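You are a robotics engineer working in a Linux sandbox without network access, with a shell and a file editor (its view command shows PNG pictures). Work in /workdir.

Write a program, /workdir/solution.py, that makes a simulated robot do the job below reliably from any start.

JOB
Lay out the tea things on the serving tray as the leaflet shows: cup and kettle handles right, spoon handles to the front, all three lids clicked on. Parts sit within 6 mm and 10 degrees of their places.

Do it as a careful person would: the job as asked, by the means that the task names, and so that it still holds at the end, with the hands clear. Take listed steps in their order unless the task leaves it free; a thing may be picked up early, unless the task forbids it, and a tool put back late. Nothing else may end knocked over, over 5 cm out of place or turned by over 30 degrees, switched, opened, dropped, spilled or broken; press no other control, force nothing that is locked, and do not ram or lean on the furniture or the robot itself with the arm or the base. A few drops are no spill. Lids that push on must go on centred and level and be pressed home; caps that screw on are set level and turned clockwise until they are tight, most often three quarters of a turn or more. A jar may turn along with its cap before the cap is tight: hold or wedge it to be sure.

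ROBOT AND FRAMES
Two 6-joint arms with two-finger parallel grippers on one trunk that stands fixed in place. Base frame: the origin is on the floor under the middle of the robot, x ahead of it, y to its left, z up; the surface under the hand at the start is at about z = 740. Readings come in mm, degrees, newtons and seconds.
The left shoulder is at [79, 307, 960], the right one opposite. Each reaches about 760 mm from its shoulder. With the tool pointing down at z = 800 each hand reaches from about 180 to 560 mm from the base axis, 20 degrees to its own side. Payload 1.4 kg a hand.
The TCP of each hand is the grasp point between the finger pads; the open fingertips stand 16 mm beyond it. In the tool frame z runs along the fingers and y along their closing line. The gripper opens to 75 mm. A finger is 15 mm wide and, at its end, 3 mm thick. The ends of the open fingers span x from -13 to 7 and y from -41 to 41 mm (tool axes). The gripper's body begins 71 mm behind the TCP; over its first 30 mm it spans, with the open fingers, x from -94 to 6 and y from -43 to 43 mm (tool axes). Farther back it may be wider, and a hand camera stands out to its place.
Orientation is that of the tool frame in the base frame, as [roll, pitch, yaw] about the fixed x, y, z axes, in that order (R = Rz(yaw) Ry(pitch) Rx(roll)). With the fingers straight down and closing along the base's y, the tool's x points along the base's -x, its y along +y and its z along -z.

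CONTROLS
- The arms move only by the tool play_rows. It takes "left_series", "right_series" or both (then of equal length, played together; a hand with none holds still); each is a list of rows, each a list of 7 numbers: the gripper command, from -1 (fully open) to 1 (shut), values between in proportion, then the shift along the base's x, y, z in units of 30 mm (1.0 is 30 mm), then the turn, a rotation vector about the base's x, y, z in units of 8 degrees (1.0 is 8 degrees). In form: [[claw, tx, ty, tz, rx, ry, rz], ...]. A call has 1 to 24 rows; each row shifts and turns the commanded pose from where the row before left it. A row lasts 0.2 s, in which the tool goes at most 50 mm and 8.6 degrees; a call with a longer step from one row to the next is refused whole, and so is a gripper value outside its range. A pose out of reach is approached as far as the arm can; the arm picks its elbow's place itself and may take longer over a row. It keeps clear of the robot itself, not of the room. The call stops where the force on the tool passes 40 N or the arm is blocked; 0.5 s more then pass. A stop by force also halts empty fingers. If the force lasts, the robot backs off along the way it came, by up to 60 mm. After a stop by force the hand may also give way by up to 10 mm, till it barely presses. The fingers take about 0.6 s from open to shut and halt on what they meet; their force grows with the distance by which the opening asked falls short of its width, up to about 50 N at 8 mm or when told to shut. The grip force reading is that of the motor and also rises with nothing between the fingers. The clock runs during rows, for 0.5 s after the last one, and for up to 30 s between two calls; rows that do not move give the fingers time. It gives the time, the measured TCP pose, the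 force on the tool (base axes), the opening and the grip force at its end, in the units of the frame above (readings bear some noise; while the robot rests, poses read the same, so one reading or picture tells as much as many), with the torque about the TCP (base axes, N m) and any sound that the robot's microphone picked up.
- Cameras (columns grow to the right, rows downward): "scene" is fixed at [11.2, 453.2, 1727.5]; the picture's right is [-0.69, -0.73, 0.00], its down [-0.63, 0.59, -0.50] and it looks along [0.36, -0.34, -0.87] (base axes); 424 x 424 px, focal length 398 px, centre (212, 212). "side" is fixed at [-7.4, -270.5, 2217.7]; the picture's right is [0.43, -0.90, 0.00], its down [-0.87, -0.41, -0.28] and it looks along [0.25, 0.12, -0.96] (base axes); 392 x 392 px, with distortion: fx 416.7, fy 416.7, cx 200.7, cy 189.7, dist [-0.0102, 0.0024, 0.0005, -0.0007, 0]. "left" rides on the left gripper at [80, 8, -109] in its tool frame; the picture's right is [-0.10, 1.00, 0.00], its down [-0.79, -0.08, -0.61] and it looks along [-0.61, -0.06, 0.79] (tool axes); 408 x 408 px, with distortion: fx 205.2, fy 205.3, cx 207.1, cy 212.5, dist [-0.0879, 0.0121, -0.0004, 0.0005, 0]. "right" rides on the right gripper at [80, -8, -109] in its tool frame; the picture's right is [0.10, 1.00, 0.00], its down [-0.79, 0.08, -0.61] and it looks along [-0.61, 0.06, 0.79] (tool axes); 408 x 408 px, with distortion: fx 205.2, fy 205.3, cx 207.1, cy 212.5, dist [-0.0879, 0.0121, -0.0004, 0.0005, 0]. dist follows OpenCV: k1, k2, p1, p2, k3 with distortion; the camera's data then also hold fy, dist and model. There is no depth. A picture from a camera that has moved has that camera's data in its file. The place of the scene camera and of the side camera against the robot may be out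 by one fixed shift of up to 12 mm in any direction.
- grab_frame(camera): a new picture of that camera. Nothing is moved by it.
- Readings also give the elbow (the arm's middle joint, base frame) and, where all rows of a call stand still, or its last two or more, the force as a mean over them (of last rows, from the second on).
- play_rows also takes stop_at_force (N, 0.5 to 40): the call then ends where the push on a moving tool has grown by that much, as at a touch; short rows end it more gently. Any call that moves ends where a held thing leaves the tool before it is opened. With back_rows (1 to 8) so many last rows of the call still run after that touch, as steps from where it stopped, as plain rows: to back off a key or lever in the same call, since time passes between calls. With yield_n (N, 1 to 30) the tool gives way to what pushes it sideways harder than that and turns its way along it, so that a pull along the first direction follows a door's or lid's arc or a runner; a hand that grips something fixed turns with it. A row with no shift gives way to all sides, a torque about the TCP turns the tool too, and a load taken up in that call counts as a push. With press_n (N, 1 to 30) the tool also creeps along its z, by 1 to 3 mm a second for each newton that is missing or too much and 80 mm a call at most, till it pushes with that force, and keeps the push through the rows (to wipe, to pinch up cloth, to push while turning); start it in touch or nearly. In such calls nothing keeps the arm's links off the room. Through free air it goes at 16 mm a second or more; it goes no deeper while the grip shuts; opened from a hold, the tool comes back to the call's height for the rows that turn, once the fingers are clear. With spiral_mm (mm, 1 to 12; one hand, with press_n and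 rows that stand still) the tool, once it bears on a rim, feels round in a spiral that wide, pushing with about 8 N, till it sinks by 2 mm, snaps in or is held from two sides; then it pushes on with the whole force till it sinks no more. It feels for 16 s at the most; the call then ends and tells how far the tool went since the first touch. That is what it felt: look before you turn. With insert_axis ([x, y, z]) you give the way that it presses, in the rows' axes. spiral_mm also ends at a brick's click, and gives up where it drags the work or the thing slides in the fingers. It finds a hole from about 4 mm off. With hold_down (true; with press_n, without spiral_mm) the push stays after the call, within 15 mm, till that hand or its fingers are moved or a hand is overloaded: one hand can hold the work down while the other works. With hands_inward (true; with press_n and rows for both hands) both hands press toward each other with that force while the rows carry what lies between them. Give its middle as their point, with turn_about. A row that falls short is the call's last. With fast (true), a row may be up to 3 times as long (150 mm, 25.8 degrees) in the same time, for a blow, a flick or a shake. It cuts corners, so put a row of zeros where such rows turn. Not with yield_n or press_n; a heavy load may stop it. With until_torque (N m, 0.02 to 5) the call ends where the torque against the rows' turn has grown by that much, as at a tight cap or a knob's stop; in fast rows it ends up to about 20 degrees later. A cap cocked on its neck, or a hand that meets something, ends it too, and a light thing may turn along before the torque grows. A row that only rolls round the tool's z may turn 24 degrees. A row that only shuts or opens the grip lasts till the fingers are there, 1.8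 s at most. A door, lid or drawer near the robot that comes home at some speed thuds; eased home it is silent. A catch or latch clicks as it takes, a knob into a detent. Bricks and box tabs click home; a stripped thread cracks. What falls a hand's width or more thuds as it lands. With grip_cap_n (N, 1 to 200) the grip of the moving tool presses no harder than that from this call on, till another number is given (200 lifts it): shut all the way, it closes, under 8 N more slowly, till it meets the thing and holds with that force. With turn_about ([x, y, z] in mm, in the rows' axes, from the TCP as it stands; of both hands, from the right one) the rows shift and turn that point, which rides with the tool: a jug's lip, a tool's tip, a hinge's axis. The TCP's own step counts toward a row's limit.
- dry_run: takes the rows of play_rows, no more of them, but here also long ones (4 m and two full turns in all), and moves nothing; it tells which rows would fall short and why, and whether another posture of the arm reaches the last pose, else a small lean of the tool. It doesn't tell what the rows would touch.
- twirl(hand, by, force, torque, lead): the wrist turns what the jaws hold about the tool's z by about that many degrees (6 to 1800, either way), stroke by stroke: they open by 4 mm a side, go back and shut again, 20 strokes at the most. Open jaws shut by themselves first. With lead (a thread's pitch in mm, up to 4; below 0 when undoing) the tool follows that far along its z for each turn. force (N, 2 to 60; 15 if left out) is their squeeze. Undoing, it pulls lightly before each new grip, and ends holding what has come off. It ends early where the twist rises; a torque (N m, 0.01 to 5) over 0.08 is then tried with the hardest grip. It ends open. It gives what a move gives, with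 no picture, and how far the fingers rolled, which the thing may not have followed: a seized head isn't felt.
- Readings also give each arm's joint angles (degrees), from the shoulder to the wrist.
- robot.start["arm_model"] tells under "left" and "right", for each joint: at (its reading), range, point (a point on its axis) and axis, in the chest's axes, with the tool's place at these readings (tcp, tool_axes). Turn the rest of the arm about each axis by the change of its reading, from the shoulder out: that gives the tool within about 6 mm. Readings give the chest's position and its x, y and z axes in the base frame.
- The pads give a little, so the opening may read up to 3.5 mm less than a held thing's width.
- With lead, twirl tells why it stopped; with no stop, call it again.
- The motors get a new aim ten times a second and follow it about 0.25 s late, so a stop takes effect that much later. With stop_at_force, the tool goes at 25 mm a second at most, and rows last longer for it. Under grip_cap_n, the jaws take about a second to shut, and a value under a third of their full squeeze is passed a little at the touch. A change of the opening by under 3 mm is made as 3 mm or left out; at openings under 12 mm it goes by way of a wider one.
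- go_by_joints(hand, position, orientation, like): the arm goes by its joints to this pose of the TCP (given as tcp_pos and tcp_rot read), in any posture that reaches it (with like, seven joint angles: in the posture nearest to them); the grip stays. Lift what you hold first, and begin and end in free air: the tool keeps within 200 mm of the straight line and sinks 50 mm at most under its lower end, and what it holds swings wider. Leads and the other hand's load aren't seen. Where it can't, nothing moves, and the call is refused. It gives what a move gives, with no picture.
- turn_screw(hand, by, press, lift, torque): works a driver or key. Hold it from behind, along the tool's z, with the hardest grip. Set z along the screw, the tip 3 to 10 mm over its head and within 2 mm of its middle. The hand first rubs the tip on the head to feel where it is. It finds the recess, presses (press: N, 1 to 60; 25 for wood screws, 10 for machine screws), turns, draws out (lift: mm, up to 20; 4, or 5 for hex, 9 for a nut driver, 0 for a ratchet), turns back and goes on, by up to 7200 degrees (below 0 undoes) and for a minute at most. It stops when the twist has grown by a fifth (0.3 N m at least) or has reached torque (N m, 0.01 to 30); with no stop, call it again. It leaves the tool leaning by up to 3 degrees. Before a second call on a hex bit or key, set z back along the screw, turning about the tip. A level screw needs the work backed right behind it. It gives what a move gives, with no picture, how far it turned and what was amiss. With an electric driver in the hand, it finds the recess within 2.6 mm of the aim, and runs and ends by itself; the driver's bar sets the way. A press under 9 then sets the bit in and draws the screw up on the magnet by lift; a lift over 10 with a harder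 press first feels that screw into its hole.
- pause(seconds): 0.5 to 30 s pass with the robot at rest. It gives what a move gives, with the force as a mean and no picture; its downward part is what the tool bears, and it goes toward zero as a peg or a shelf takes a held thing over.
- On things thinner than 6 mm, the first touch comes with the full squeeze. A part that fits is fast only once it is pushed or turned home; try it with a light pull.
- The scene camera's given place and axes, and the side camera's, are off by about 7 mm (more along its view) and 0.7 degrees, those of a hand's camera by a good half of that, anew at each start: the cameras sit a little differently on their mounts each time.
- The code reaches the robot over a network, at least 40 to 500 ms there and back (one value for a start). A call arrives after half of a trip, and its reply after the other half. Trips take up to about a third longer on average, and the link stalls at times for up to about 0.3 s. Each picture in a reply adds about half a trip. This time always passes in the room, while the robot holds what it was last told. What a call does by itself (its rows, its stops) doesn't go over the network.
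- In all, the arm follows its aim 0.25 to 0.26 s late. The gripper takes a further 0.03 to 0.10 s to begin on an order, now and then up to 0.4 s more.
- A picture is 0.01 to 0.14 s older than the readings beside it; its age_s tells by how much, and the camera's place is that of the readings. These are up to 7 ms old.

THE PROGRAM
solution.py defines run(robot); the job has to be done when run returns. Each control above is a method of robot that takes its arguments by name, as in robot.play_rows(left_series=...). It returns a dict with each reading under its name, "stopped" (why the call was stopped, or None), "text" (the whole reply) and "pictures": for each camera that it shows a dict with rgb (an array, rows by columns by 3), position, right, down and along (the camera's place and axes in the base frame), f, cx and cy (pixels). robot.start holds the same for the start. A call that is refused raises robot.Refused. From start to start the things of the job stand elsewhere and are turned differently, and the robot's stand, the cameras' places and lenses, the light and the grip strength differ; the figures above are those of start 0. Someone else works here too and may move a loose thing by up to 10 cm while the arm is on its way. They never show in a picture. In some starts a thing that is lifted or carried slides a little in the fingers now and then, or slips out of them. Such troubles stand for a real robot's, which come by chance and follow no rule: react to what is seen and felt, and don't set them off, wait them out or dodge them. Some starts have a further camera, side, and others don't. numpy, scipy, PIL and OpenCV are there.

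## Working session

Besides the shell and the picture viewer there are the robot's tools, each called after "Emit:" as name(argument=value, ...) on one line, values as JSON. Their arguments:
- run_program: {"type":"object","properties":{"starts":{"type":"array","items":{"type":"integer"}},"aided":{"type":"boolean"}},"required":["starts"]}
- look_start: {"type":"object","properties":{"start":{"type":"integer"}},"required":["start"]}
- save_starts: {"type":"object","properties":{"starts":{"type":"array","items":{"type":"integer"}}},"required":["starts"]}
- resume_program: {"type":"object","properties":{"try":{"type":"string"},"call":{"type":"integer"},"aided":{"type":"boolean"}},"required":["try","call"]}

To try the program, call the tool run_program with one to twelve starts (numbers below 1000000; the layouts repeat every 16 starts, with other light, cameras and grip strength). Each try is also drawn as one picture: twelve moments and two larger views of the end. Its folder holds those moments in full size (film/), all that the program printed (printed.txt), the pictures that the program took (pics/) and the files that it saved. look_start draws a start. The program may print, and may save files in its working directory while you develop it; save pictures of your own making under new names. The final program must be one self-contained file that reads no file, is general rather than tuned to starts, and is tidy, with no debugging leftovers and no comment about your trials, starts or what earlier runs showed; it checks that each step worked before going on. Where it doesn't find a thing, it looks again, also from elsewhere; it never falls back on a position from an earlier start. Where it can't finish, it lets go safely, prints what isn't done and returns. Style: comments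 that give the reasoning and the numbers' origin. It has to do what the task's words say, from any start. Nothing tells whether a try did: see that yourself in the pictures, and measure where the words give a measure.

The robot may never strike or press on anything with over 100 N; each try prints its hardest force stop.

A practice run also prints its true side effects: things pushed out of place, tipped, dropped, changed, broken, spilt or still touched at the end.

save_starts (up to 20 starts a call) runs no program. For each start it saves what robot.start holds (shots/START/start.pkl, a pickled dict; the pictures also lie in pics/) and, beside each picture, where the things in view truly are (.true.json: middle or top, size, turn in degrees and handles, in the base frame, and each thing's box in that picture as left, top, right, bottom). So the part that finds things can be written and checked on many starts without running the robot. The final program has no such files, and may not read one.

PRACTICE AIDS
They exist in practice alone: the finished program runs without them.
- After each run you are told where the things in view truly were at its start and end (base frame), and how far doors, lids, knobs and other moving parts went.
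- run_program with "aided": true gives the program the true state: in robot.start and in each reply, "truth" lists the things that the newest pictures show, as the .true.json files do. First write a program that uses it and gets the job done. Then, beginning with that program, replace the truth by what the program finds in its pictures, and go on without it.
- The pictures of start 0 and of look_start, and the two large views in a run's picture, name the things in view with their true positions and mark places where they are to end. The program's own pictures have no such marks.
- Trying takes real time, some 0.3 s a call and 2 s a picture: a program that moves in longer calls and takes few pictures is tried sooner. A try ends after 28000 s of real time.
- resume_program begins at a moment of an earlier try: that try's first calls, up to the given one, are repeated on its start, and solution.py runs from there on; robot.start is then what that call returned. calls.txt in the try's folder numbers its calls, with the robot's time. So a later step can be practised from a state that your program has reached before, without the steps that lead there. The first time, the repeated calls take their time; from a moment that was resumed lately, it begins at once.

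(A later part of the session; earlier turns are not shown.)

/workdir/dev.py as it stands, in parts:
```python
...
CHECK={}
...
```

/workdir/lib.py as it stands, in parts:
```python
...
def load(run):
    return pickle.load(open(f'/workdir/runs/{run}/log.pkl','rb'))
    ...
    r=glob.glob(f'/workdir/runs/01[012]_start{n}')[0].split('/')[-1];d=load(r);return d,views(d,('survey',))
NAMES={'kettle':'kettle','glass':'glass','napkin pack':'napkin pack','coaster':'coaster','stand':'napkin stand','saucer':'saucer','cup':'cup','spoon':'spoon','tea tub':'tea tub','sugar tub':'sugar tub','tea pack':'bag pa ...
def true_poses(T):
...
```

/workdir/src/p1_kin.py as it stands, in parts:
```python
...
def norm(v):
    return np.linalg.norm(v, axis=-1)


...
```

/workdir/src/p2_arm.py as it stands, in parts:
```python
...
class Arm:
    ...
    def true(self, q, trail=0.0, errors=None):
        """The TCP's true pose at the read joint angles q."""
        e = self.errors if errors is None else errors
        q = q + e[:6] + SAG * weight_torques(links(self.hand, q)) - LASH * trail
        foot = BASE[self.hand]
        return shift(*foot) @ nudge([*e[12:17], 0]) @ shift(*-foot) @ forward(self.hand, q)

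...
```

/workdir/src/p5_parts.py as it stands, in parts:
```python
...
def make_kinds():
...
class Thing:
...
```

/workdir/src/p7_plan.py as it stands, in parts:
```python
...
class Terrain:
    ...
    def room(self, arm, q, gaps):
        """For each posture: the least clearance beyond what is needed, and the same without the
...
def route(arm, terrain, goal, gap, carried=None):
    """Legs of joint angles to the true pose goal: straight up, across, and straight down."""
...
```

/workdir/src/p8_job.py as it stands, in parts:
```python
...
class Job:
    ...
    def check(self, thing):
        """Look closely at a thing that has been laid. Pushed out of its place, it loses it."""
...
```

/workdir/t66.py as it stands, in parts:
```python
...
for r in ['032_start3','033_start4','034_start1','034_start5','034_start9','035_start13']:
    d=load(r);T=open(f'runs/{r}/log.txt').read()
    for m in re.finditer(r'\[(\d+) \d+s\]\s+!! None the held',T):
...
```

```bash
cd /workdir && awk -F'[][ ]' '$2>=455 && $2<=566' runs/039_start111/log.txt | grep -v "TEXT\| fit v" | cut -c1-140; python3 - <<'E'
import pickle
d=pickle.load(open('/workdir/runs/039_start111/log.pkl','rb'))
print([(i,l['n'],l['h'][0],any('kettle' in t['name'] and 'lid' not in t['name'] for t in l['truth'])) for i,l in enumerate(d['log']) if 105<i<126])
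E
```

```text
[455 698s]    settle [-1.9, -0.8, -0.1] -> [0.3, 0.1, 1.2, 0.6, -0.4, 0.0] in 5
[456 700s]    reached, left [-1.2, -0.1, -0.2, -0.3, 0.2, 0.1] F [1.0, 1.0, 2.0]
[457 701s]    settle [-1.6, -0.1, -0.6] -> [0.1, -0.0, -0.0, 0.1, -0.2, -0.0] in 1
[458 704s]    grip 0 gap 5.0 F 35 moved [0.1, -5.7, 12.8]
[460 706s]    in_hand v106 d=[0.1, -0.3, 0.6, 2.5, 1.1, 2.1] s=0.27/0.28 gap 3.6 lean 19
[460 706s]   put FINAL [245.0, 15.0, 746.0] tilt 47 at [268, 53, 798] level 0
[462 708s]    in_hand v107 d=[0.0, -0.0, 0.1, 0.2, -0.2, 0.1] s=0.27/0.30 gap 3.6 lean 26
[464 711s]    settle [0.1, 0.7, -0.8] -> [0.1, 0.7, -0.8, 0.1, 0.4, 0.2] in 0
[465 712s]    reached, left [1.6, 0.4, -2.0, 0.3, -0.3, 0.2] F [-0.0, -0.0, 2.0]
[466 713s]    high 0.5
[467 715s]    grip 20 gap 20.4 F 0 moved [-0.3, -0.2, -0.1]
[468 717s]    reached, left [0.4, -0.2, -0.2, 0.1, 0.1, 0.2] F [-3.0, 0.0, 2.0]
[472 723s]    stands [-0.8, -2.6, 0.2, -0.6, -0.1, -0.2]
[472 723s]  = right saucer TRUE [0.6, -0.1] yaw -0.0 z [6.0, 23.0] tilt 0
[472 723s] LEFT SAUCER cpu 49
[472 723s]   take saucer at [244.0, -511.0, 740.0] right tilt 58 at [220, -557, 762] open 20 skew False
[483 740s]    settle [1.5, 0.3, 1.8] -> [0.0, -0.5, 0.2, -0.1, 0.1, 0.1] in 5
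[484 742s]    reached, left [0.6, 0.3, -2.0, -0.3, -0.2, 0.5] F [-2.0, -4.0, -1.0]
[488 746s]    settle [1.7, 0.9, -1.6] -> [0.7, 0.4, -1.6, -0.1, -0.5, 0.1] in 4
[489 748s]    grip 0 gap 3.7 F 43 moved [4.1, 9.6, 12.0]
[491 750s]    in_hand v111 d=[0.4, -0.2, 0.2, -0.4, 2.5, -1.8] s=0.28/0.31 gap 3.5 lean 15
[491 750s]   put FINAL [237.0, 181.0, 746.0] tilt 58 at [264, 140, 790] level 0
[494 760s]    in_hand v112 d=[0.0, -0.0, -0.1, -0.2, -0.2, -0.0] s=0.25/0.30 gap 3.5 lean 20
[499 764s]    settle [-0.1, 1.8, 1.5] -> [0.2, 0.0, 0.9, -0.0, 0.6, -0.5] in 2
[500 766s]    reached, left [-0.1, -0.9, -2.1, -0.1, 0.2, 0.1] F [-0.0, -2.0, 2.0]
[501 767s]    high 0.2
[502 768s]    grip 20 gap 20.5 F 0 moved [-0.6, 0.8, -0.4]
[503 770s]    reached, left [0.3, 0.0, -0.5, -0.0, 0.1, -0.4] F [-3.0, -2.0, 3.0]
[507 776s]    stands [0.9, 1.6, 0.0, -0.0, 0.2, 0.6]
[507 776s]  = left saucer TRUE [2.4, 2.5] yaw -0.0 z [6.0, 23.0] tilt 0
[507 776s] COASTER cpu 53
[507 776s]   take coaster at [359.0, -468.0, 740.0] right tilt -0 at [359, -465, 762] open 75 skew False
[515 787s]    settle [1.2, -0.8, 0.9] -> [-0.0, -0.7, 1.1, 0.2, 0.0, 0.4] in 3
[516 788s]    reached, left [1.8, -0.7, 0.2, -0.1, -0.4, -0.6] F [-2.0, 1.0, 2.0]
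[518 790s]    settle [1.9, -0.6, 0.0] -> [-0.5, 0.6, 0.5, 0.3, 0.2, -1.3] in 2
[519 793s]    grip 0 gap 66.5 F 14 moved [-0.1, -0.0, -0.0]
[521 795s]    in_hand v116 d=[-0.4, -1.1, 0.2, -0.5, 0.1, -0.2] s=0.52/0.52 gap 66.5 lean 0
[521 795s]   put FINAL [231.0, -129.0, 746.0] tilt -0 at [228, -131, 768] level 1
[523 800s]    in_hand v117 d=[-0.0, -0.0, 0.1, 0.0, -0.1, -0.0] s=0.34/0.33 gap 66.5 lean 0
[527 805s]    settle [-1.1, 0.1, -0.3] -> [-0.5, -0.3, -0.2, -0.2, -0.3, -0.1] in 2
[529 806s]    reached, left [0.2, 0.0, -1.5, 0.3, -0.2, 0.2] F [0.0, -0.0, 4.0]
[531 807s]    high 0.1
[533 809s]    grip 75 gap 74.6 F 0 moved [0.7, 0.6, -0.6]
[538 814s]    stands [-0.1, -0.5, 0.5, -0.5, 0.5, -0.2]
[538 814s]  = coaster TRUE [1.2, 2.0] yaw -0.0 z [6.0, 19.0] tilt 0
[538 814s] SWEET cpu 54
[538 814s]   take sweet at [564.0, 114.0, 740.0] left tilt 33 at [564, 121, 762] open 38 skew False
[548 829s]    settle [0.3, 1.5, 2.1] -> [0.1, 0.3, -1.5, -0.5, -0.2, -0.9] in 4
[549 830s]    reached, left [-0.9, 1.6, -0.1, 0.2, 0.3, 0.5] F [0.0, -0.0, 1.0]
[550 831s]    settle [-1.1, 1.4, -0.6] -> [-0.6, 0.9, 0.3, -0.2, -0.2, -0.8] in 1
[551 835s]    grip 0 gap 16.6 F 6 moved [-0.0, 0.3, -0.2]
[553 837s]    in_hand v121 d=[-0.4, 0.1, -0.0, 0.1, 0.4, 1.6] s=0.34/0.39 gap 16.6 lean 0
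[553 837s]   put FINAL [303.0, -126.0, 749.0] tilt 33 at [303, -120, 770] level 1
[556 843s]    in_hand v122 d=[-0.1, 1.0, -1.8, -0.6, 0.2, 0.8] s=0.16/0.46 gap 16.6 lean 1
[558 846s]    settle [0.2, -0.2, 0.2] -> [0.2, -0.2, 0.2, -0.1, -0.1, -0.1] in 0
[559 847s]    reached, left [-1.1, 0.8, -1.1, 0.3, 0.1, -0.3] F [-0.0, -0.0, 2.0]
[559 847s]    high 1.6
[560 848s]    grip 26 gap 25.6 F 0 moved [0.8, -0.5, 0.1]
[564 854s]    stands [0.9, 1.2, 1.3, 0.0, -1.8, -0.2]
[564 854s]  = sweet 
[564 854s] LEFT SPOON cpu 55
[564 854s]   take spoon at [520.0, -27.0, 740.0] right tilt 22 at [521, -45, 760] open 30 skew False
[(106, 460, 'l', True), (107, 462, 'l', True), (108, 470, 'l', True), (109, 472, 'l', True), (110, 476, 'r', True), (111, 491, 'r', True), (112, 494, 'r', True), (113, 505, 'r', True), (114, 507, 'r', True), (115, 510, 'r', True), (116, 521, 'r', True), (117, 523, 'r', True), (118, 536, 'r', True), (119, 538, 'r', True), (120, 542, 'l', True), (121, 553, 'l', True), (122, 556, 'l', True), (123, 562, 'l', True), (124, 564, 'l', True), (125, 568, 'r', True)]
```

```bash
cd /workdir && cat src/p2_arm.py
```

```text
# ----------------------------------------------------------------------------------------------
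# Pictures
# ----------------------------------------------------------------------------------------------


# Brightness and two colour differences; these count for more, as shadows leave them alone.
OPPONENT = np.array([[1 / 3, 1 / 3, 1 / 3], [1.1, -1.1, 0], [0.45, 0.45, -0.9]], np.float32).T


def hand_solids(gap):
    """The two fingers, the body, the wrist, its motor, the camera and its rod, in the tool frame.

    Each is a stack of rectangles. The task's figures are filled in from pictures that one hand
    took of the other."""
    def stack(*levels):
        return np.array([[(x0, y0, z), (x1, y0, z), (x1, y1, z), (x0, y1, z)]
                         for z, x0, x1, y0, y1 in levels], float)

    def block(z, x, half):
        return stack(*[(level, *x, -half, half) for level in z])

    finger = stack((16, -11.5, 5.5, 0, 3), (0, -24, 6, 0, 7), (-20, -44, 6, 0, 13),
                   (-40, -68, 6, 0, 19), (-54, -94, 6, 0, 23), (-64, -94, 6, 0, 25)) + (0, gap / 2, 0)
    return [finger, finger * (1, -1, 1), block((-64, -89), (-94, 6), 43),
            block((-89, -195), (-72, -16), 28), block((-89, -115), (-94, -70), 16),
            stack((-107, 88, 90, -21, 21), (-122, 72, 103, -21, 21), (-137, 85, 87, -21, 21)),
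            block((-119, -129), (-15, 72), 10)]


# The board that the arms are mounted on stands out over the table's edge (measured in pictures).
BOARD_FRONT, BOARD_END, BOARD_TOP = 162.0, 435.0, 858.0


def hand_corners(gap):
    return np.concatenate(hand_solids(gap)).reshape(-1, 3)


def off_robot(points):
    """How far points are from that board, or from under it, and from the shoulders on it."""
    x, y, z = points[..., 0], abs(points[..., 1]), points[..., 2]
    beyond = np.stack([x - BOARD_FRONT, y - BOARD_END, z - BOARD_TOP], -1)
    board = norm(beyond.clip(0)) + beyond.max(-1).clip(None, 0)
    return np.minimum(board, np.maximum(np.hypot(x - 60, y - 300) - 60, z - 1060))


class View:
    """A picture, with the pose of the camera that took it (x right, y down, z along)."""

    def __init__(self, picture, pose, gap=None):
        self.rgb = np.asarray(picture["rgb"], np.float32)
        self.lab = cv2.GaussianBlur(self.rgb, (0, 0), 0.5) @ OPPONENT
        self.pose, self.gap = pose, gap
        self.focal = np.array([picture["f"], picture.get("fy", picture["f"])])
        self.centre = np.array([picture["cx"], picture["cy"]]) - 0.5   # as pixel indices
        self.dist = np.asarray(picture.get("dist", np.zeros(5)), float)

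    @property
    def eye(self):
        return self.pose[:3, 3]

    def project(self, points):
        """Pixel columns and rows of points; those behind the camera land far off the picture."""
        p = (points - self.eye) @ self.pose[:3, :3]
        depth = np.maximum(p[..., 2], 1.0)
        x, y = np.clip(p[..., 0] / depth, -3, 3), np.clip(p[..., 1] / depth, -3, 3)
        k1, k2, p1, p2, k3 = self.dist
        r2 = x * x + y * y
        gain = 1 + r2 * (k1 + r2 * (k2 + r2 * k3))
        return np.stack([x * gain + 2 * p1 * x * y + p2 * (r2 + 2 * x * x),
                         y * gain + p1 * (r2 + 2 * y * y) + 2 * p2 * x * y],
                        -1) * self.focal + self.centre

    def mask_hand(self, tcp):
        """Note how far each pixel is from the camera's own gripper and from the picture's border."""
        clear = np.pad(np.ones(np.array(self.rgb.shape[:2]) - 2, np.uint8), 1)
        for solid in hand_solids(self.gap)[:3]:
            uv = self.project(apply(tcp, solid.reshape(-1, 3))).astype(np.float32)
            cv2.fillConvexPoly(clear, np.round(cv2.convexHull(uv)).astype(np.int32), 0)
        clear[int(self.project(apply(tcp, (0, 0, -68)))[1]):] = 0
        self.room = cv2.distanceTransform(clear, cv2.DIST_L2, 3)

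    def free(self, uv):
        return sample(self.room, uv)


def sample(image, uv, outside=0.0):
    """The image's values at the pixel places uv (any shape), interpolated."""
    flat = np.asarray(uv, np.float32).reshape(-1, 2)
    count = len(flat)
    padded = np.zeros((-(-max(count, 1) // 1024) * 1024, 2), np.float32)
    padded[:count] = flat
    got = cv2.remap(image, padded.reshape(-1, 1024, 2), None, cv2.INTER_LINEAR,
                    borderValue=(outside,) * 4)
    return got.reshape((-1,) + image.shape[2:])[:count].reshape(uv.shape[:-1] + image.shape[2:])


def robust_fit(residual, x, scale, spread, rounds=4):
    """Gauss-Newton under a Cauchy loss, x held near zero by the given spreads.

    Gives the solution and its information matrix."""
    x = np.array(x, float)
    prior = np.diag(1 / np.square(spread))
    for _ in range(rounds):
        r = residual(x)
        J = np.stack([(residual(x + 0.01 * e) - r) / 0.01 for e in np.eye(len(x))], 1)
        w = 1 / (scale ** 2 + r ** 2)
        info = (J.T * w) @ J + prior
        x -= np.linalg.solve(info, (J.T * w) @ r + prior @ x)
    return x, info


# ----------------------------------------------------------------------------------------------
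# The arms: true poses from the readings, and moves that allow for the soft, sticky joints
# ----------------------------------------------------------------------------------------------

# A joint that slides one way (+1 or -1) under a torque (N m) trails its command by so many degrees:
# way * (a + b * |torque|) + c * torque + d. Each row has a, b, c, d for one joint, from stepping it;
# the spreads are how much these differ from arm to arm.
TRAIL = np.array([[0.27, 0, 0, 0], [0.2, 0.13, 0, -0.15], [0.1, 0.15, 0, 0], [0.65, 0.1, -1.0, 0],
                  [0.5, 2.5, -0.5, 0], [0.55, 0, 0, 0]])
TRAIL_SPREAD = np.array([[0.1, 0, 0, 0.05], [0.2, 0.03, 0.04, 0.3], [0.2, 0.04, 0.06, 0.2],
                         [0.2, 0.2, 0.5, 0.2], [0.15, 0.8, 0.8, 0.1], [0.15, 0.8, 0.8, 0.1]])
STICK = np.array([0.43, 1.43, 0.98, 0.68, 0.78, 0.73])   # about the most that friction holds, degrees
STIFF = np.radians([80e3, 80e3, 80e3, 20e3, 10e3, 10e3])   # N mm per degree, from pressing on the table
# What the readings miss, from pictures of the tray in many postures: a link yields under its own
# weight (degrees per N m), and stays behind its motor by a share of the trail.
SAG = np.array([0.0, 0.06, 0.0, 0.55, 0.3, 0.0])
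LASH = np.array([0.45, 0.04, 0.01, 0.03, 0.15, 0.11])
# The rest differs at each start and is calibrated: six joint offsets, the camera's shift and turn
# on its mount, and the shift and tilt of the arm's foot. These are the spreads they show.
ERROR_SPREAD = np.array([0.8, 0.3, 0.3, 1.8, 1.8, 1.9, 2.5, 2, 2, 0.3, 0.4, 0.8, 6, 4, 2, 0.4, 0.9])
OPEN = 75.0


def mount_of(hand):
    """The hand camera in the tool frame, as the task gives it."""
    s = 1 if hand == "left" else -1
    along, right = unit(np.array([-0.6092, -0.0597 * s, 0.7908])), np.array([-0.0975 * s, 0.9952, 0])
    down = unit(np.cross(along, right))
    T = shift(80.0, 7.9 * s, -109.7)
    T[:3, :3] = np.c_[np.cross(down, along), down, along]
    return T


def weight_torques(F, load=0.0):
    """Rough torque (N m) at each joint of the links' weight (in kg below) and of a load (N)."""
    at = [f[..., :3, 3] for f in F]
    hand = at[6] - 35 * F[6][..., :3, 0] - 90 * F[6][..., :3, 2]
    loads = ((0, at[0]), (1.2, (at[1] + at[2]) / 2), (0.85, (at[2] + at[3]) / 2),
             (0.45, (at[3] + at[4]) / 2), (0.35, at[4]), (0.6, hand), (load / 9.81, at[6]))
    axes = (F[0][..., :3, 2], F[1][..., :3, 1], F[2][..., :3, 1], F[3][..., :3, 1],
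            -F[4][..., :3, 0], -F[5][..., :3, 2])
    torques = []
    for j, axis in enumerate(axes):
        lever = sum(mass * (middle - at[j]) for mass, middle in loads[j:]) * 9.81e-3
        torques.append(axis[..., 1] * lever[..., 0] - axis[..., 0] * lever[..., 1])
    return np.stack(torques, -1)


class Friction:
    """Learns one joint's trail (a Gaussian process). Cases are rows of angle, way, torque and load."""

    def __init__(self, joint):
        self.mean, self.spread = TRAIL[joint], TRAIL_SPREAD[joint]
        self.cases = np.zeros((0, 4))
        self.misses = self.doubts = self.weights = np.zeros(0)

    @staticmethod
    def terms(cases):
        _, way, torque, _ = cases.T
        return np.c_[way, way * abs(torque), torque, np.ones(len(cases))]

    def likeness(self, cases):
        """The gears add a ripple: about 0.17 degrees that last for 8, and 0.12 that last for 0.4."""
        apart = cases[:, None] - self.cases
        ripple = sum(size ** 2 * np.exp(-(apart[..., 0] / length) ** 2 / 2)
                     for size, length in ((0.17, 8), (0.12, 0.4)))
        same_load = apart[..., 3] == 0
        return (self.terms(cases) * self.spread ** 2 @ self.terms(self.cases).T
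                + same_load * ((apart[..., 1] == 0) * ripple + (0.12 * cases[:, 3:]) ** 2))

    def learn(self, case, trail, doubt):
        self.cases, self.doubts = np.vstack([self.cases, case])[-90:], np.r_[self.doubts, doubt][-90:]
        self.misses = np.r_[self.misses, trail - self.terms(self.cases[-1:]) @ self.mean][-90:]
        # The older a case, the less it tells of the present posture.
        noise = self.doubts ** 2 + 0.2 ** 2 * (1 - 0.8 ** np.arange(len(self.misses))[::-1])
        self.weights = np.linalg.solve(self.likeness(self.cases) + np.diag(noise), self.misses)

    def trail(self, cases):
        return self.terms(cases) @ self.mean + self.likeness(cases) @ self.weights


class Blocked(Exception):
    """A move ended early, or didn't have its effect."""


class InOwnWay(Blocked):
    """A move wasn't begun, as the robot would have met itself."""


class Arm:
    def __init__(self, robot, hand):
        self.robot, self.hand = robot, hand
        self.errors = np.zeros(len(ERROR_SPREAD))
        self.claw = -1.0
        self.load = 0.0                  # weight in the hand, N
        self.way = np.zeros(6)           # the direction in which each joint last moved
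        self.frictions = [Friction(joint) for joint in range(6)]
        self.q = None
        self.snapped = False
        self.troubles = []               # postures in which something has gone wrong
        self.read(robot.start)
        self.aim = self.q.copy()         # the commanded joint angles
        self.aim_known = False

    def read(self, reply):
        h = self.hand
        q = (np.delete(reply[h + "_joint angles"], 2) - STRAIGHT) * SENSE[h]
        if self.q is not None:
            self.way = np.where(abs(q - self.q) > 0.15, np.sign(q - self.q), self.way)
        self.q = q
        self.reading = shift(*reply[h + "_tcp_pos"])
        self.reading[:3, :3] = Rotation.from_euler("xyz", reply[h + "_tcp_rot"], True).as_matrix()
        self.gap = reply[h + "_finger_gap"]
        self.force = np.array(reply.get(h + "_mean force", reply[h + "_contact_force"]))
        self.snapped |= "snap" in (reply.get("heard") or "")
        self.reply = reply

    # -- where the hand truly is

    def true(self, q, trail=0.0, errors=None):
        """The TCP's true pose at the read joint angles q."""
        e = self.errors if errors is None else errors
        q = q + e[:6] + SAG * weight_torques(links(self.hand, q)) - LASH * trail
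        foot = BASE[self.hand]
        return shift(*foot) @ nudge([*e[12:17], 0]) @ shift(*-foot) @ forward(self.hand, q)

    def solve(self, T):
        """The readings at which the TCP truly is at T."""
        e, foot = self.errors, BASE[self.hand]
        q = inverse(self.hand, shift(*foot) @ inv(nudge([*e[12:17], 0])) @ shift(*-foot) @ T)
        return q - e[:6] - SAG * weight_torques(links(self.hand, q))

    def mount(self, errors=None):
        e = self.errors if errors is None else errors
        T = mount_of(self.hand)
        T[:3, 3] += e[6:9]
        T[:3, :3] = nudge([0, 0, 0, *e[9:12]])[:3, :3] @ T[:3, :3]
        return T

    def state(self, reading=None):
        """What true_from needs to know of this moment."""
        trail = np.clip(self.aim - self.q, -STICK, STICK)
        return self.q, trail, self.reading if reading is None else reading

    def true_from(self, state, errors=None):
        # The joint readings are rounded, so they only supply the correction to the read pose.
        q, trail, reading = state
        return self.true(q, trail, errors) @ inv(forward(self.hand, q)) @ reading

    @property
    def pose(self):
        return self.true_from(self.state())

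    def look(self):
        picture = self.robot.grab_frame(camera=self.hand)["pictures"][self.hand]
        told = shift(*picture["position"])
        told[:3, :3] = Rotation.from_matrix(
            np.c_[picture["right"], picture["down"], picture["along"]]).as_matrix()
        state = self.state(told @ inv(mount_of(self.hand)))
        view = View(picture, self.true_from(state) @ self.mount(), self.gap)
        view.state, view.tcp, view.arm = state, self.true_from(state), self
        view.mask_hand(view.tcp)
        return view

    # -- moving

    def sync(self):
        """Make the commanded pose known again: go_by_joints sets it outright, where the arm is."""
        if not self.aim_known:
            aim = np.clip(self.commands(self.q, 0)[0], Q_MIN + 1, Q_MAX - 1)
            T = forward(self.hand, aim)
            try:
                self.read(self.robot.go_by_joints(
                    hand=self.hand, position=T[:3, 3].tolist(),
                    orientation=Rotation.from_matrix(T[:3, :3]).as_euler("xyz", True).tolist()))
                self.aim, self.aim_known = aim, True
            except self.robot.Refused:
                pass

    def give(self, q, push=(0.0, 0.0, 0.0)):
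        """How far the command has to lead the joints to bear the load and to push (N) as well."""
        return jacobian(self.hand, q)[:3].T @ np.add(push, (0, 0, self.load)) * np.degrees(1) / STIFF

    def cases(self, q, way):
        q = np.reshape(q, (-1, 6))
        F = links(self.hand, q)
        return np.stack(np.broadcast_arrays(q, way, weight_torques(F, self.load), self.load), -1)

    def commands(self, q, way):
        """The commands that bring the joints to the angles q as they slide the given ways.

        One that is to stay put (way 0) keeps most of its present trail, a little inside its slack."""
        def lead(cases):
            return [self.give(row) for row in cases[..., 0]] + np.stack(
                [friction.trail(cases[:, j]) for j, friction in enumerate(self.frictions)], 1)
        now = np.clip(self.aim - self.q - lead(self.cases(self.q, 0)), -0.6 * STICK, 0.6 * STICK)
        return q + lead(self.cases(q, way)) + 0.7 * now * np.equal(way, 0)

    def learn(self, way, beyond=0.0, doubt=0.05):
        """Note the trail of the joints that have just slid; those that stuck need more (beyond)."""
        trail = self.aim - self.q - self.give(self.q) + way * beyond
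        for j in np.flatnonzero(way):
            self.frictions[j].learn(self.cases(self.q, way)[0, j], trail[j], doubt)

    def play(self, aims, rest=0, claw=None, pushing=False, **options):
        """Lead the command through the joint angles aims, one row each, then rest some rows."""
        if not np.isfinite(aims).all():
            raise Blocked("out of reach")
        steps = [self.aim]
        for aim in np.clip(np.reshape(aims, (-1, 6)), Q_MIN + 0.3, Q_MAX - 0.3):
            off = between(forward(self.hand, steps[-1]), forward(self.hand, aim))
            count = int(max(norm(off[:3]) / 130, norm(off[3:]) / 22)) + 1
            steps += list(np.linspace(steps[-1], aim, count + 1)[1:])
        steps += [steps[-1]] * rest
        self.claw = self.claw if claw is None else max(claw, -1.0)
        for first in range(0, len(steps) - 1, 24):
            some = np.array(steps[first:first + 25])
            poses = forward(self.hand, some)
            rows = np.array([[self.claw, *between(a, b) / (30, 30, 30, 8, 8, 8)]
                             for a, b in zip(poses, poses[1:])])
            if norm(rows[:, 1:4]).max() > 1.6 or norm(rows[:, 4:]).max() > 1.05:
                options = dict(options, fast=True)
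            series = {self.hand + "_series": rows.tolist()}
            # Near itself the robot cuts a command short without a word, so it is asked first.
            close = off_robot(apply(poses, hand_corners(OPEN))).min() < 12
            if close and "would meet" in self.robot.dry_run(**series)["text"]:
                raise InOwnWay
            try:
                reply = self.robot.play_rows(**series, **options)
            except self.robot.Refused as refusal:
                raise Blocked(str(refusal)) from refusal
            self.read(reply)
            self.aim = some[-1]
            # Friction alone leaves a joint 3 degrees behind, and the tool 20 mm.
            free = self.aim - self.give(self.q)
            short = abs(free - self.q)[:3].max() > 6 and norm(
                between(forward(self.hand, free), self.reading)[:3]) > 25
            if reply["stopped"] or short and not pushing:
                self.aim, self.aim_known = self.commands(self.q, self.way)[0], False
                raise Blocked(reply["stopped"] or "the arm fell short")

    def follow(self, *legs, speed=45.0, rest=2, claw=None, touch=False):
        """Move through legs of joint angles at speed mm a row, easing off at the end of each.

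        A move that may end in touch with something tells nothing about the joints."""
        self.sync()
        path, start = [], self.q
        for leg in legs:
            corners = np.vstack([start, leg])
            if not np.isfinite(corners).all():
                raise Blocked("out of reach")
            fine = np.vstack([start] + [np.linspace(a, b, int(abs(b - a).max() / 5) + 2)[1:]
                                        for a, b in zip(corners, corners[1:])])
            places = forward(self.hand, fine)[:, :3, 3]
            # A degree of any joint is timed like 5 mm.
            length = np.r_[0, np.cumsum(np.maximum(norm(np.diff(places, axis=0)),
                                                   5 * abs(np.diff(fine, axis=0)).max(1)) + 1e-6)]
            if length[-1] < 0.3:
                continue
            count = int(np.ceil(length[-1] / speed)) + 1
            pace = np.minimum(1, np.minimum(np.arange(count) + 1, (count - np.arange(count)) / 1.3) / 2)
            marks = np.cumsum(pace) / pace.sum() * length[-1]
            path += list(np.stack([np.interp(marks, length, fine[:, j]) for j in range(6)], 1))
            start = fine[-1]
        if not path:
            return self.play([], max(rest, 1), claw)
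        # A joint is led only once it has 0.15 degrees to go; till then it is left inside its slack.
        ways, held, way, last, run = [], [], np.zeros(6), self.q, np.zeros(6)
        for q in path:
            step = np.where((abs(q - last) > 0.15) | ((q - last) * way > 0), q - last, 0)
            run = np.where(step * run < 0, step, run + step)
            way, last = np.where(step != 0, np.sign(step), way), last + step
            ways.append(way)
            held.append(last)
        self.play(self.commands(held, ways), rest, claw)
        self.way = np.where(way != 0, way, self.way)
        if touch:
            return
        # More lag than friction explains means that the robot has altered the command.
        self.aim_known &= abs(self.aim - self.give(self.q) - self.q).max() < 5
        if self.aim_known:
            # After a quick move, momentum has carried the joints some way into their slack.
            self.learn(way * (abs(run) > 0.7), speed / 400, speed / 200)

    def settle(self, T, within=0.8, point=(0, 0, 12), height=0.4, tries=6, touch=False):
        """Creep until a point of the tool is where the true pose T has it. Gives the miss, in mm.

        A joint sticks and then slips by some 0.15 degrees, so only those are moved that gain more
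        than they scatter. A millimetre of height counts as height, a degree as 0.5 mm."""
        self.sync()
        weights, extra = np.array([1, 1, height, 0.5, 0.5, 0.5]), np.zeros(6)
        for attempt in range(tries + 1):
            off = weights * between(self.pose @ shift(*point), T @ shift(*point))
            if norm(off) < within or attempt == tries:
                return norm(off)
            J = jacobian(self.hand, self.q)
            J[:3] += np.radians(np.cross(J[3:].T, T[:3, :3] @ point)).T
            J, options = weights[:, None] * J, []
            for chosen in np.array(list(itertools.product((0, 1), repeat=6)))[1:]:
                A = J * chosen
                step = np.linalg.solve(A.T @ A + 0.02 * np.eye(6), A.T @ off)
                scatter = np.where(step * self.way > 0, 0.13, 0.2)
                options.append((np.square(off - J @ step).sum() + np.square(scatter * A).sum(), step))
            step, before = min(options, key=lambda option: option[0])[1], self.q
            self.play(self.commands(self.q + step, np.sign(step)) + extra * np.sign(step), rest=1)
            stuck = ((self.q - before) * np.sign(step) < 0.05) & (step != 0)
            if touch:
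                extra += 0.3 * stuck
            else:
                self.learn(np.sign(step), 0.12 * stuck)

    def unload(self):
        """Take away the lead that bears the load's weight."""
        aim, self.load = self.aim - self.give(self.q), 0.0
        self.play(aim, 1)

    def press(self):
        """Push a lid straight down, ever harder, till it is heard to snap; then ease off."""
        start, lead = self.aim, self.give(self.q, (0, 0, -1)) - self.give(self.q)
        # The robot takes itself for blocked when it is 110 mm short of its command.
        for force in np.minimum((8, 13, 18), 90 / norm(jacobian(self.hand, self.q)[:3] @ lead)):
            if not self.snapped:
                self.play(np.linspace(self.aim, start + force * lead, 4)[1:], 1, pushing=True)
        self.play(np.linspace(self.aim, start, 4)[1:], 1, pushing=True)
        return self.snapped

    def grip(self, opening, rest=3, **options):
        self.play([], rest, 1 - 2 * opening / OPEN, **options)
```

```bash
cd /workdir && cat t68.py; cat lib.py | head -60; sed -n 560,566p runs/039_start111/calls.txt | cut -c1-400
```

```text
from lib import *
d=load(sys.argv[1])
for f in d['fr']:
    if f['h']==sys.argv[2] and int(sys.argv[3])<=f['n']<=int(sys.argv[4]):
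        A=Arm.__new__(Arm);A.hand=f['h'];A.load=f['load']
        print(f['n'],f['speed'],f['load'],np.round(f['q']).astype(int),np.round(f['aim']-f['q']-A.give(f['q']),1),np.round(f['way']).astype(int)[1:4])
import pickle,sys,numpy as np,cv2
def load(run):
    return pickle.load(open(f'/workdir/runs/{run}/log.pkl','rb'))
def sheet(ims,path,cols=4,s=1.0,labels=None):
    ims=[cv2.resize(np.ascontiguousarray(np.clip(i,0,255).astype(np.uint8)[...,::-1]),None,fx=s,fy=s,interpolation=cv2.INTER_CUBIC if s>1 else cv2.INTER_AREA) for i in ims]
    h=max(i.shape[0] for i in ims);w=max(i.shape[1] for i in ims)
    rows=-(-len(ims)//cols);out=np.zeros((rows*h,cols*w,3),np.uint8)
    for k,i in enumerate(ims):
        if labels is not None: cv2.putText(i,str(labels[k]),(3,14),0,.5,(0,0,255),1)
        out[k//cols*h:k//cols*h+i.shape[0],k%cols*w:k%cols*w+i.shape[1]]=i
    cv2.imwrite(path,out)
import glob
for _f in sorted(glob.glob('/workdir/src/p[1-8]_*.py')): exec(compile(open(_f).read(),_f,'exec'))
def views(d,tags=('tour',)):
    out=[]
    for i,l in enumerate(d['log']):
        if l['tag'] in tags:
            v=View(dict(l['pic'],rgb=l['rgb']),l['pose'],l['gap']);v.i=i;v.hand=l['h'];v.state=l['state'];a=Arm.__new__(Arm);a.hand=l['h'];a.errors=d['errors'][l['h']];v.pose=a.true_from(v.state)@a.mount();v.tcp=a.true_from(v.state);v.mask_hand(v.tcp);out.append(v)
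    return out
def virt(v,c,half=60,n=400,up=(0,0,1)):
    """virtual pinhole aimed at c"""
    c=np.asarray(c,float);z=unit(c-v.eye);x=unit(np.cross(z,up));y=np.cross(z,x)
    P=np.eye(4);P[:3,:3]=np.c_[x,y,z];P[:3,3]=v.eye
    f=n/2/half*norm(c-v.eye)
    u,w=np.meshgrid(np.arange(n)-n/2+.5,np.arange(n)-n/2+.5)
    pts=v.eye+(u[...,None]*x+w[...,None]*y)/f*200+z*200
    uv=v.project(pts).astype(np.float32)
    im=cv2.remap(v.rgb,uv,None,cv2.INTER_CUBIC)
    return View(dict(rgb=im,f=f,cx=n/2,cy=n/2),P)
def draw(v,im,pts,col=(255,0,0),closed=False):
    uv=v.project(np.asarray(pts,float));cv2.polylines(im,[np.round(uv*16).astype(np.int32)],closed,col,1,cv2.LINE_AA,4)
def dots(v,im,pts,col=(255,0,0),r=1):
    for p in v.project(np.asarray(pts,float)).reshape(-1,2): cv2.circle(im,tuple(np.round(p*16).astype(int).tolist()),int(r*16),col,-1,cv2.LINE_AA,4)
def best(V,c,n=4,maxd=330):
    c=np.asarray(c,float);o=[]
    for v in V:
        uv=v.project(c);d=norm(c-v.eye)
        if 70<uv[0]<340 and 50<uv[1]<165 and d<maxd and (c-v.eye)@v.pose[:3,2]>0: o.append((d,v))
    return [v for d,v in sorted(o,key=lambda t:t[0])[:n]]
def bright(im,g=None):
    g=g or 235/np.percentile(im,99)
    return np.ascontiguousarray((np.clip(im*g/255,0,1)**.8*255).astype(np.uint8))
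def truth(d,name,key='truth'):
    return [t for t in d[key] if name in t['name']]

def overlay(v,shape,pose,others=(),half=None,n=300,g=1.3):
    c=apply(pose,shape.middle);w=virt(v,c,half or shape.radius*1.1,n);im=bright(w.rgb,g)
    i,p,nn,st=outline(shape,pose,v,list(others));dots(w,im,p,(255,0,0),.7);return im

class Fake:
    """kinematic stand-in for the robot"""
    class Refused(Exception): pass
    def __init__(s,n=0):
        s.start=pickle.load(open(f'/workdir/shots/{n}/start.pkl','rb'));s.r=dict(s.start);s.r['stopped']=None;s.r['t']=0
        s.T={h:Arm(s,h).reading for h in HANDS}
    def _set(s,h,T):
        s.T[h]=T;q=inverse(h,T);s.r[h+'_joint angles']=np.insert(q*SENSE[h]+STRAIGHT,2,0);s.r[h+'_tcp_pos']=T[:3,3];s.r[h+'_tcp_rot']=Rotation.from_matrix(T[:3,:3]).as_euler('xyz',True);return dict(s.r)
    def go_by_joints(s,hand,position,orientation):
        T=shift(*position);T[:3,:3]=Rotation.from_euler('xyz',orientation,True).as_matrix();return s._set(hand,T)
    def play_rows(s,fast=False,**k):
560 848.5 s play_rows
561 850.7 s play_rows
562 850.7 s grab_frame
563 854.3 s play_rows
564 854.4 s grab_frame
565 860.0 s play_rows
566 860.7 s go_by_joints
```

```bash
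cd /workdir && cat > t81.py <<'E'
from lib import *
r=sys.argv[1];d=load(r);ck=pickle.load(open(f'runs/{r}/check.pkl','rb'));st=pickle.loads(ck[sys.argv[2]]);K=make_kinds()
things=[Thing(K[a],P) for a,P,_ in st['things']];T=Terrain(things)
for f in d['fr']:
    if int(sys.argv[3])<=f['n']<=int(sys.argv[4]):
        a=Arm.__new__(Arm);a.hand=f['h'];a.errors=d['errors'][f['h']]
        print(f['n'],f['h'],f['speed'],np.round(f['q0']),np.round(f['to']),np.round(a.true(f['q0'])[:3,3]),np.round(a.true(f['to'])[:3,3]))
        if f['speed']>30:
            legs=route(type('A',(),dict(pose=a.true(f['q0']),q=f['q0'],solve=a.solve,hand=a.hand,true=a.true))(),T,a.true(f['to']),75)
            for leg in legs:
                rm=T.room(a,leg,75)[0];print(len(leg),np.round(rm).astype(int).tolist());print('   z',np.round(a.true(leg)[::3,2,3]).astype(int).tolist())
E
python3 t81.py 039_start111 "left spoon" 561 563
```

```text
561 left 14 [-57.  43.   6. -79.  15.  27.] [-57.  38.   3. -71.  15.  27.] [ 303. -123.  774.] [ 303. -123.  819.]
563 left 75 [-57.  38.   4. -72.  15.  27.] [-69.  56. -34. -22.  -1.  82.] [ 302. -123.  818.] [ 274. -133.  828.]
6 [-28, -11, 0, 6, 12, 16]
   z [818, 869]
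23 [16, 16, 16, 16, 17, 17, 17, 17, 17, 17, 17, 17, 17, 17, 17, 17, 17, 17, 17, 17, 17, 17, 17]
   z [903, 901, 900, 899, 899, 900, 901, 903]
5 [17, 17, 17, 17, 17]
   z [903, 847]
```

```bash
cd /workdir && cat > bumps.py <<'E'
"""bumps.py RUN... : things that moved while another was being handled"""
from lib import *
import re
TN={'kettle':'guest kettle','glass':'glass','napkin pack':'napkin pack','coaster':'coaster','stand':'napkin stand','saucer':'saucer','cup':'cup','spoon':'spoon','tea tub':'tea tub','sugar tub':'sugar tub','tea pack':'bag pack','sugar pack':'sachet'}
for r in sys.argv[1:]:
    d=load(r);ev=[]
    for l in open(f'runs/{r}/log.txt'):
        m=re.match(r'\[(\d+) \d+s\] +(take (.*?) at|put (\w+)|grip (\d+)|stands|REVIEW|POKE|LOOK FOR|high|CHECK)',l)
        if m: ev.append((int(m[1]),m[2]))
    last={};out=[]
    for i,l in enumerate(d['log']):
        T=l['truth'] or [];tray=[t for t in T if 'tray' in t['name']]
        seen={}
        for t in T: seen.setdefault(t['name'],[]).append(t)
        for name,ts in seen.items():
            for t in ts:
                c=np.array(t['centre']);olds=last.setdefault(name,[])
                k=min(range(len(olds)),key=lambda k:norm(olds[k][0]-c),default=None)
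                dd=norm(olds[k][0]-c) if k is not None else 999
                if dd>25: olds.append((c,l['n'],t['yaw']));continue
                n0=olds[k][1];takes=[e for e in ev if e[1].startswith('take') and e[0]<=l['n']]
                cur=[e[1][5:-3] for e in takes if e[0]>=n0]+[e[1][5:-3] for e in takes if e[0]<n0][-1:]
                if dd>2.3 and not any(TN.get(x,'#') in name for x in cur):
                    out.append(f"{name.split()[-2][:5]} {name.split()[-1]} {dd:.0f}mm {n0}-{l['n']} {'/'.join(cur[-2:])}[{[e[1].split()[0] for e in ev if e[0]<l['n']][-1:]}]".replace("['",'').replace("']",''))
                olds[k]=(c,l['n'],t['yaw'])
    print(r,'; '.join(out))
E
python3 bumps.py $(ls runs | grep "^03[89]") | cut -c1-700
```

```text
038_start100 bag pack 3mm 364-380 tea lid[grip]
038_start101 tea tub 3mm 313-323 tea pack[grip]
038_start102 
038_start103 
038_start104 sache pack 3mm 332-342 sugar lid[grip]; guest kettle 4mm 537-551 saucer[grip]; napki stand 3mm 537-551 saucer[grip]; tea tub 3mm 537-551 saucer[grip]; bag pack 3mm 537-551 saucer[grip]; sugar tub 3mm 537-551 saucer[grip]; sache pack 3mm 537-551 saucer[grip]
038_start105 sugar tub 4mm 357-374 sugar lid[put]; sache pack 3mm 357-374 sugar lid[put]; guest kettle 4mm 655-657 spoon/sweet[grip]
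038_start106 napki stand 3mm 360-372 napkin pack[grip]
038_start107 
038_start96 servi tray 4mm 453-464 saucer[grip]; napki pack 4mm 453-464 saucer[grip]; napki stand 4mm 453-464 saucer[grip]; tea tub 4mm 453-464 saucer[grip]; bag pack 4mm 453-464 saucer[grip]; sugar tub 4mm 453-464 saucer[grip]; sache pack 3mm 453-464 saucer[grip]; guest kettle 3mm 573-575 sweet/sweet[grip]
038_start97 servi tray 3mm 509-515 saucer[grip]; guest kettle 5mm 632-634 spoon/sweet[grip]
038_start98 bag pack 3mm 391-403 tea lid[grip]
038_start99 tea tub 3mm 388-398 tea lid[grip]; bag pack 3mm 388-398 tea lid[grip]; servi tray 4mm 488-497 saucer[grip]; guest kettle 3mm 488-497 saucer[grip]; napki pack 5mm 488-497 saucer[grip]; napki stand 4mm 488-497 saucer[grip]; tea tub 4mm 488-497 saucer[grip]; bag pack 4mm 488-497 saucer[grip]; sugar tub 4mm 488-497 saucer[grip]; sache pack 4mm 488-497 saucer[grip]
039_start108 tea tub 3mm 355-365 tea pack[grip]
039_start109 servi tray 4mm 484-497 saucer[grip]; guest kettle 3mm 484-497 saucer[grip]; napki pack 4mm 484-497 saucer[grip]; napki stand 4mm 484-497 saucer[grip]; tea tub 4mm 484-497 saucer[grip]; bag pack 4mm 484-497 saucer[grip]; sugar tub 4mm 484-497 saucer[grip]; sache pack 4mm 484-497 saucer[grip]; guest kettle 3mm 619-621 spoon/sweet[grip]
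039_start110 tea tub 4mm 336-349 tea lid[grip]; bag pack 3mm 336-349 tea lid[grip]
039_start111 tea tub 3mm 354-369 tea lid[grip]; guest kettle 4mm 562-564 spoon/sweet[grip]
039_start112 
039_start113 guest kettle 3mm 594-596 spoon/sweet[grip]
039_start114 guest kettle 3mm 539-541 spoon/sweet[grip]
039_start115 servi tray 3mm 552-561 saucer[grip]; napki pack 3mm 552-561 saucer[grip]; napki stand 4mm 552-561 saucer[grip]; tea tub 3mm 552-561 saucer[grip]; bag pack 4mm 552-561 saucer[grip]; sugar tub 3mm 552-561 saucer[grip]; guest kettle 4mm 674-676 spoon/sweet[grip]
039_start116 tea tub 3mm 548-563 tea lid[grip]; bag pack 4mm 548-563 tea lid[grip]
039_start117 guest kettle 5mm 739-741 sweet/sweet[grip]
039_start118 tea tub 3mm 316-330 tea pack[put]
039_start121 tea tub 4mm 278-289 tea pack[grip]; napki pack 3mm 404-419 tea lid[grip]; tea tub 4mm 404-419 tea lid[grip]; bag pack 3mm 404-419 tea lid[grip]
```

```bash
cd /workdir && for r in 108 112 113 114 116; do echo == $r; awk '/ LEFT CUP cpu/,/ = left cup/' runs/039_start$r/log.txt | grep "put \|stands\|in_hand\|high\| = \|saucer d\|take" | cut -d']' -f2- | cut -c1-110 | head -9;  grep " = left saucer" runs/039_start$r/log.txt; done
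```

```text
== 108
   take cup at [424.0, -214.0, 741.0] right tilt 38 at [417, -214, 797] open 75 skew False
    in_hand v196 d=[0.1, -0.2, -0.4, -0.2, 0.5, 0.8] s=0.55/0.56 gap 61.0 lean 1
   put FINAL [279.0, 268.0, 751.0] tilt 39 at [276, 260, 807] level 1
    in_hand v197 d=[0.1, 0.2, 1.1, 0.3, -0.2, -0.0] s=0.47/0.51 gap 59.9 lean 0
    fit v[197] saucer d=[0.1, 0.0, 0.0, 0.3, -0.1, -0.0] s=0.69 n=229
    high 0.8
    stands [-2.1, 1.8, 0.8, 0.2, 1.0, 4.5]
    fit v[201, 202] saucer d=[1.1, -1.4, -1.2, -0.7, 0.1, -0.5] s=0.77 n=437
   take cup at [280.0, 270.0, 752.0] left tilt -1 at [278, 271, 808] open 75 skew False
[696 1104s]  = left saucer TRUE [0.7, 0.9] yaw -0.0 z [6.0, 22.0] tilt 0
== 112
   take cup at [369.0, -349.0, 740.0] right tilt 28 at [363, -350, 797] open 75 skew False
    in_hand v176 d=[-0.1, 0.1, 0.2, -0.1, -0.3, 0.5] s=0.54/0.55 gap 59.8 lean 0
   put FINAL [243.0, 193.0, 751.0] tilt 28 at [242, 187, 807] level 1
    in_hand v177 d=[-0.0, -0.1, -0.0, -0.1, -0.0, -0.1] s=0.51/0.52 gap 59.8 lean 1
    fit v[177] saucer d=[-0.0, 0.0, 0.1, 0.4, 0.1, 0.3] s=0.74 n=233
    high 0.8
    stands [-2.5, -0.3, 0.8, -0.7, 1.3, -0.2]
    fit v[181, 182] saucer d=[1.8, -1.1, -0.3, -0.5, -0.3, 0.0] s=0.75 n=441
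   take cup at [242.0, 195.0, 752.0] left tilt -1 at [241, 197, 808] open 75 skew False
[573 924s]  = left saucer TRUE [3.2, -2.1] yaw 0.0 z [5.0, 24.0] tilt 1
== 113
   take cup at [380.0, -375.0, 741.0] right tilt 28 at [374, -374, 797] open 75 skew False
    in_hand v167 d=[0.1, 0.4, 0.3, -0.7, -0.1, 0.7] s=0.55/0.54 gap 60.1 lean 1
   put FINAL [250.0, 192.0, 751.0] tilt 28 at [250, 186, 807] level 1
    in_hand v168 d=[-0.1, -0.1, 0.1, 0.2, -0.1, -0.2] s=0.49/0.50 gap 60.1 lean 0
    fit v[168] saucer d=[-0.1, 0.2, -0.3, 0.1, 0.7, -0.1] s=0.73 n=228
    high 0.3
    stands [-3.9, 0.7, 0.6, -1.0, 1.2, -0.7]
    fit v[172, 173] saucer d=[-1.3, 0.3, 0.7, -0.2, 0.6, 0.0] s=0.73 n=448
   take cup at [251.0, 195.0, 751.0] left tilt -2 at [250, 197, 807] open 75 skew False
[546 1096s]  = left saucer TRUE [-0.6, 1.5] yaw 0.0 z [6.0, 22.0] tilt 0
== 114
   take cup at [418.0, -407.0, 739.0] right tilt 28 at [421, -402, 795] open 75 skew False
    in_hand v148 d=[0.1, 0.0, -0.1, 0.9, 0.1, -0.1] s=0.43/0.44 gap 59.7 lean 1
   put FINAL [305.0, 208.0, 752.0] tilt 29 at [305, 202, 808] level 1
    in_hand v149 d=[-0.0, -0.1, 0.1, 0.2, -0.0, 0.1] s=0.39/0.43 gap 59.7 lean 0
    fit v[149] saucer d=[0.1, 0.0, -0.1, -0.0, -0.1, 0.3] s=0.67 n=232
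    high 2.4
    stands [-3.0, 1.7, 0.3, -0.4, 0.9, 0.7]
    fit v[153, 154] saucer d=[0.6, 0.6, -0.4, -0.0, 0.3, 0.2] s=0.75 n=453
   take cup at [307.0, 211.0, 752.0] left tilt -1 at [306, 213, 808] open 75 skew False
[489 916s]  = left saucer TRUE [1.2, 2.2] yaw 0.0 z [6.0, 23.0] tilt 0
== 116
   take cup at [381.0, -364.0, 741.0] right tilt 28 at [375, -361, 798] open 75 skew False
    in_hand v197 d=[0.4, 0.4, -0.0, -0.8, -0.5, -0.5] s=0.55/0.54 gap 60.6 lean 1
   put FINAL [257.0, 206.0, 751.0] tilt 27 at [255, 199, 807] level 1
    in_hand v198 d=[-0.1, -0.1, 0.0, 0.0, -0.0, 0.1] s=0.48/0.49 gap 60.6 lean 0
    fit v[198] saucer d=[-0.1, 0.1, -0.2, 0.0, 0.6, -0.1] s=0.73 n=229
    high 0.8
    stands [-3.7, 1.5, 0.5, -0.5, 1.4, 0.2]
    fit v[202, 203] saucer d=[-0.3, -0.2, 0.1, -0.8, -0.4, 0.2] s=0.73 n=455
   take cup at [258.0, 210.0, 751.0] left tilt -2 at [257, 210, 807] open 75 skew False
[701 1174s]  = left saucer TRUE [-1.5, 4.0] yaw -0.0 z [6.0, 22.0] tilt 0
```

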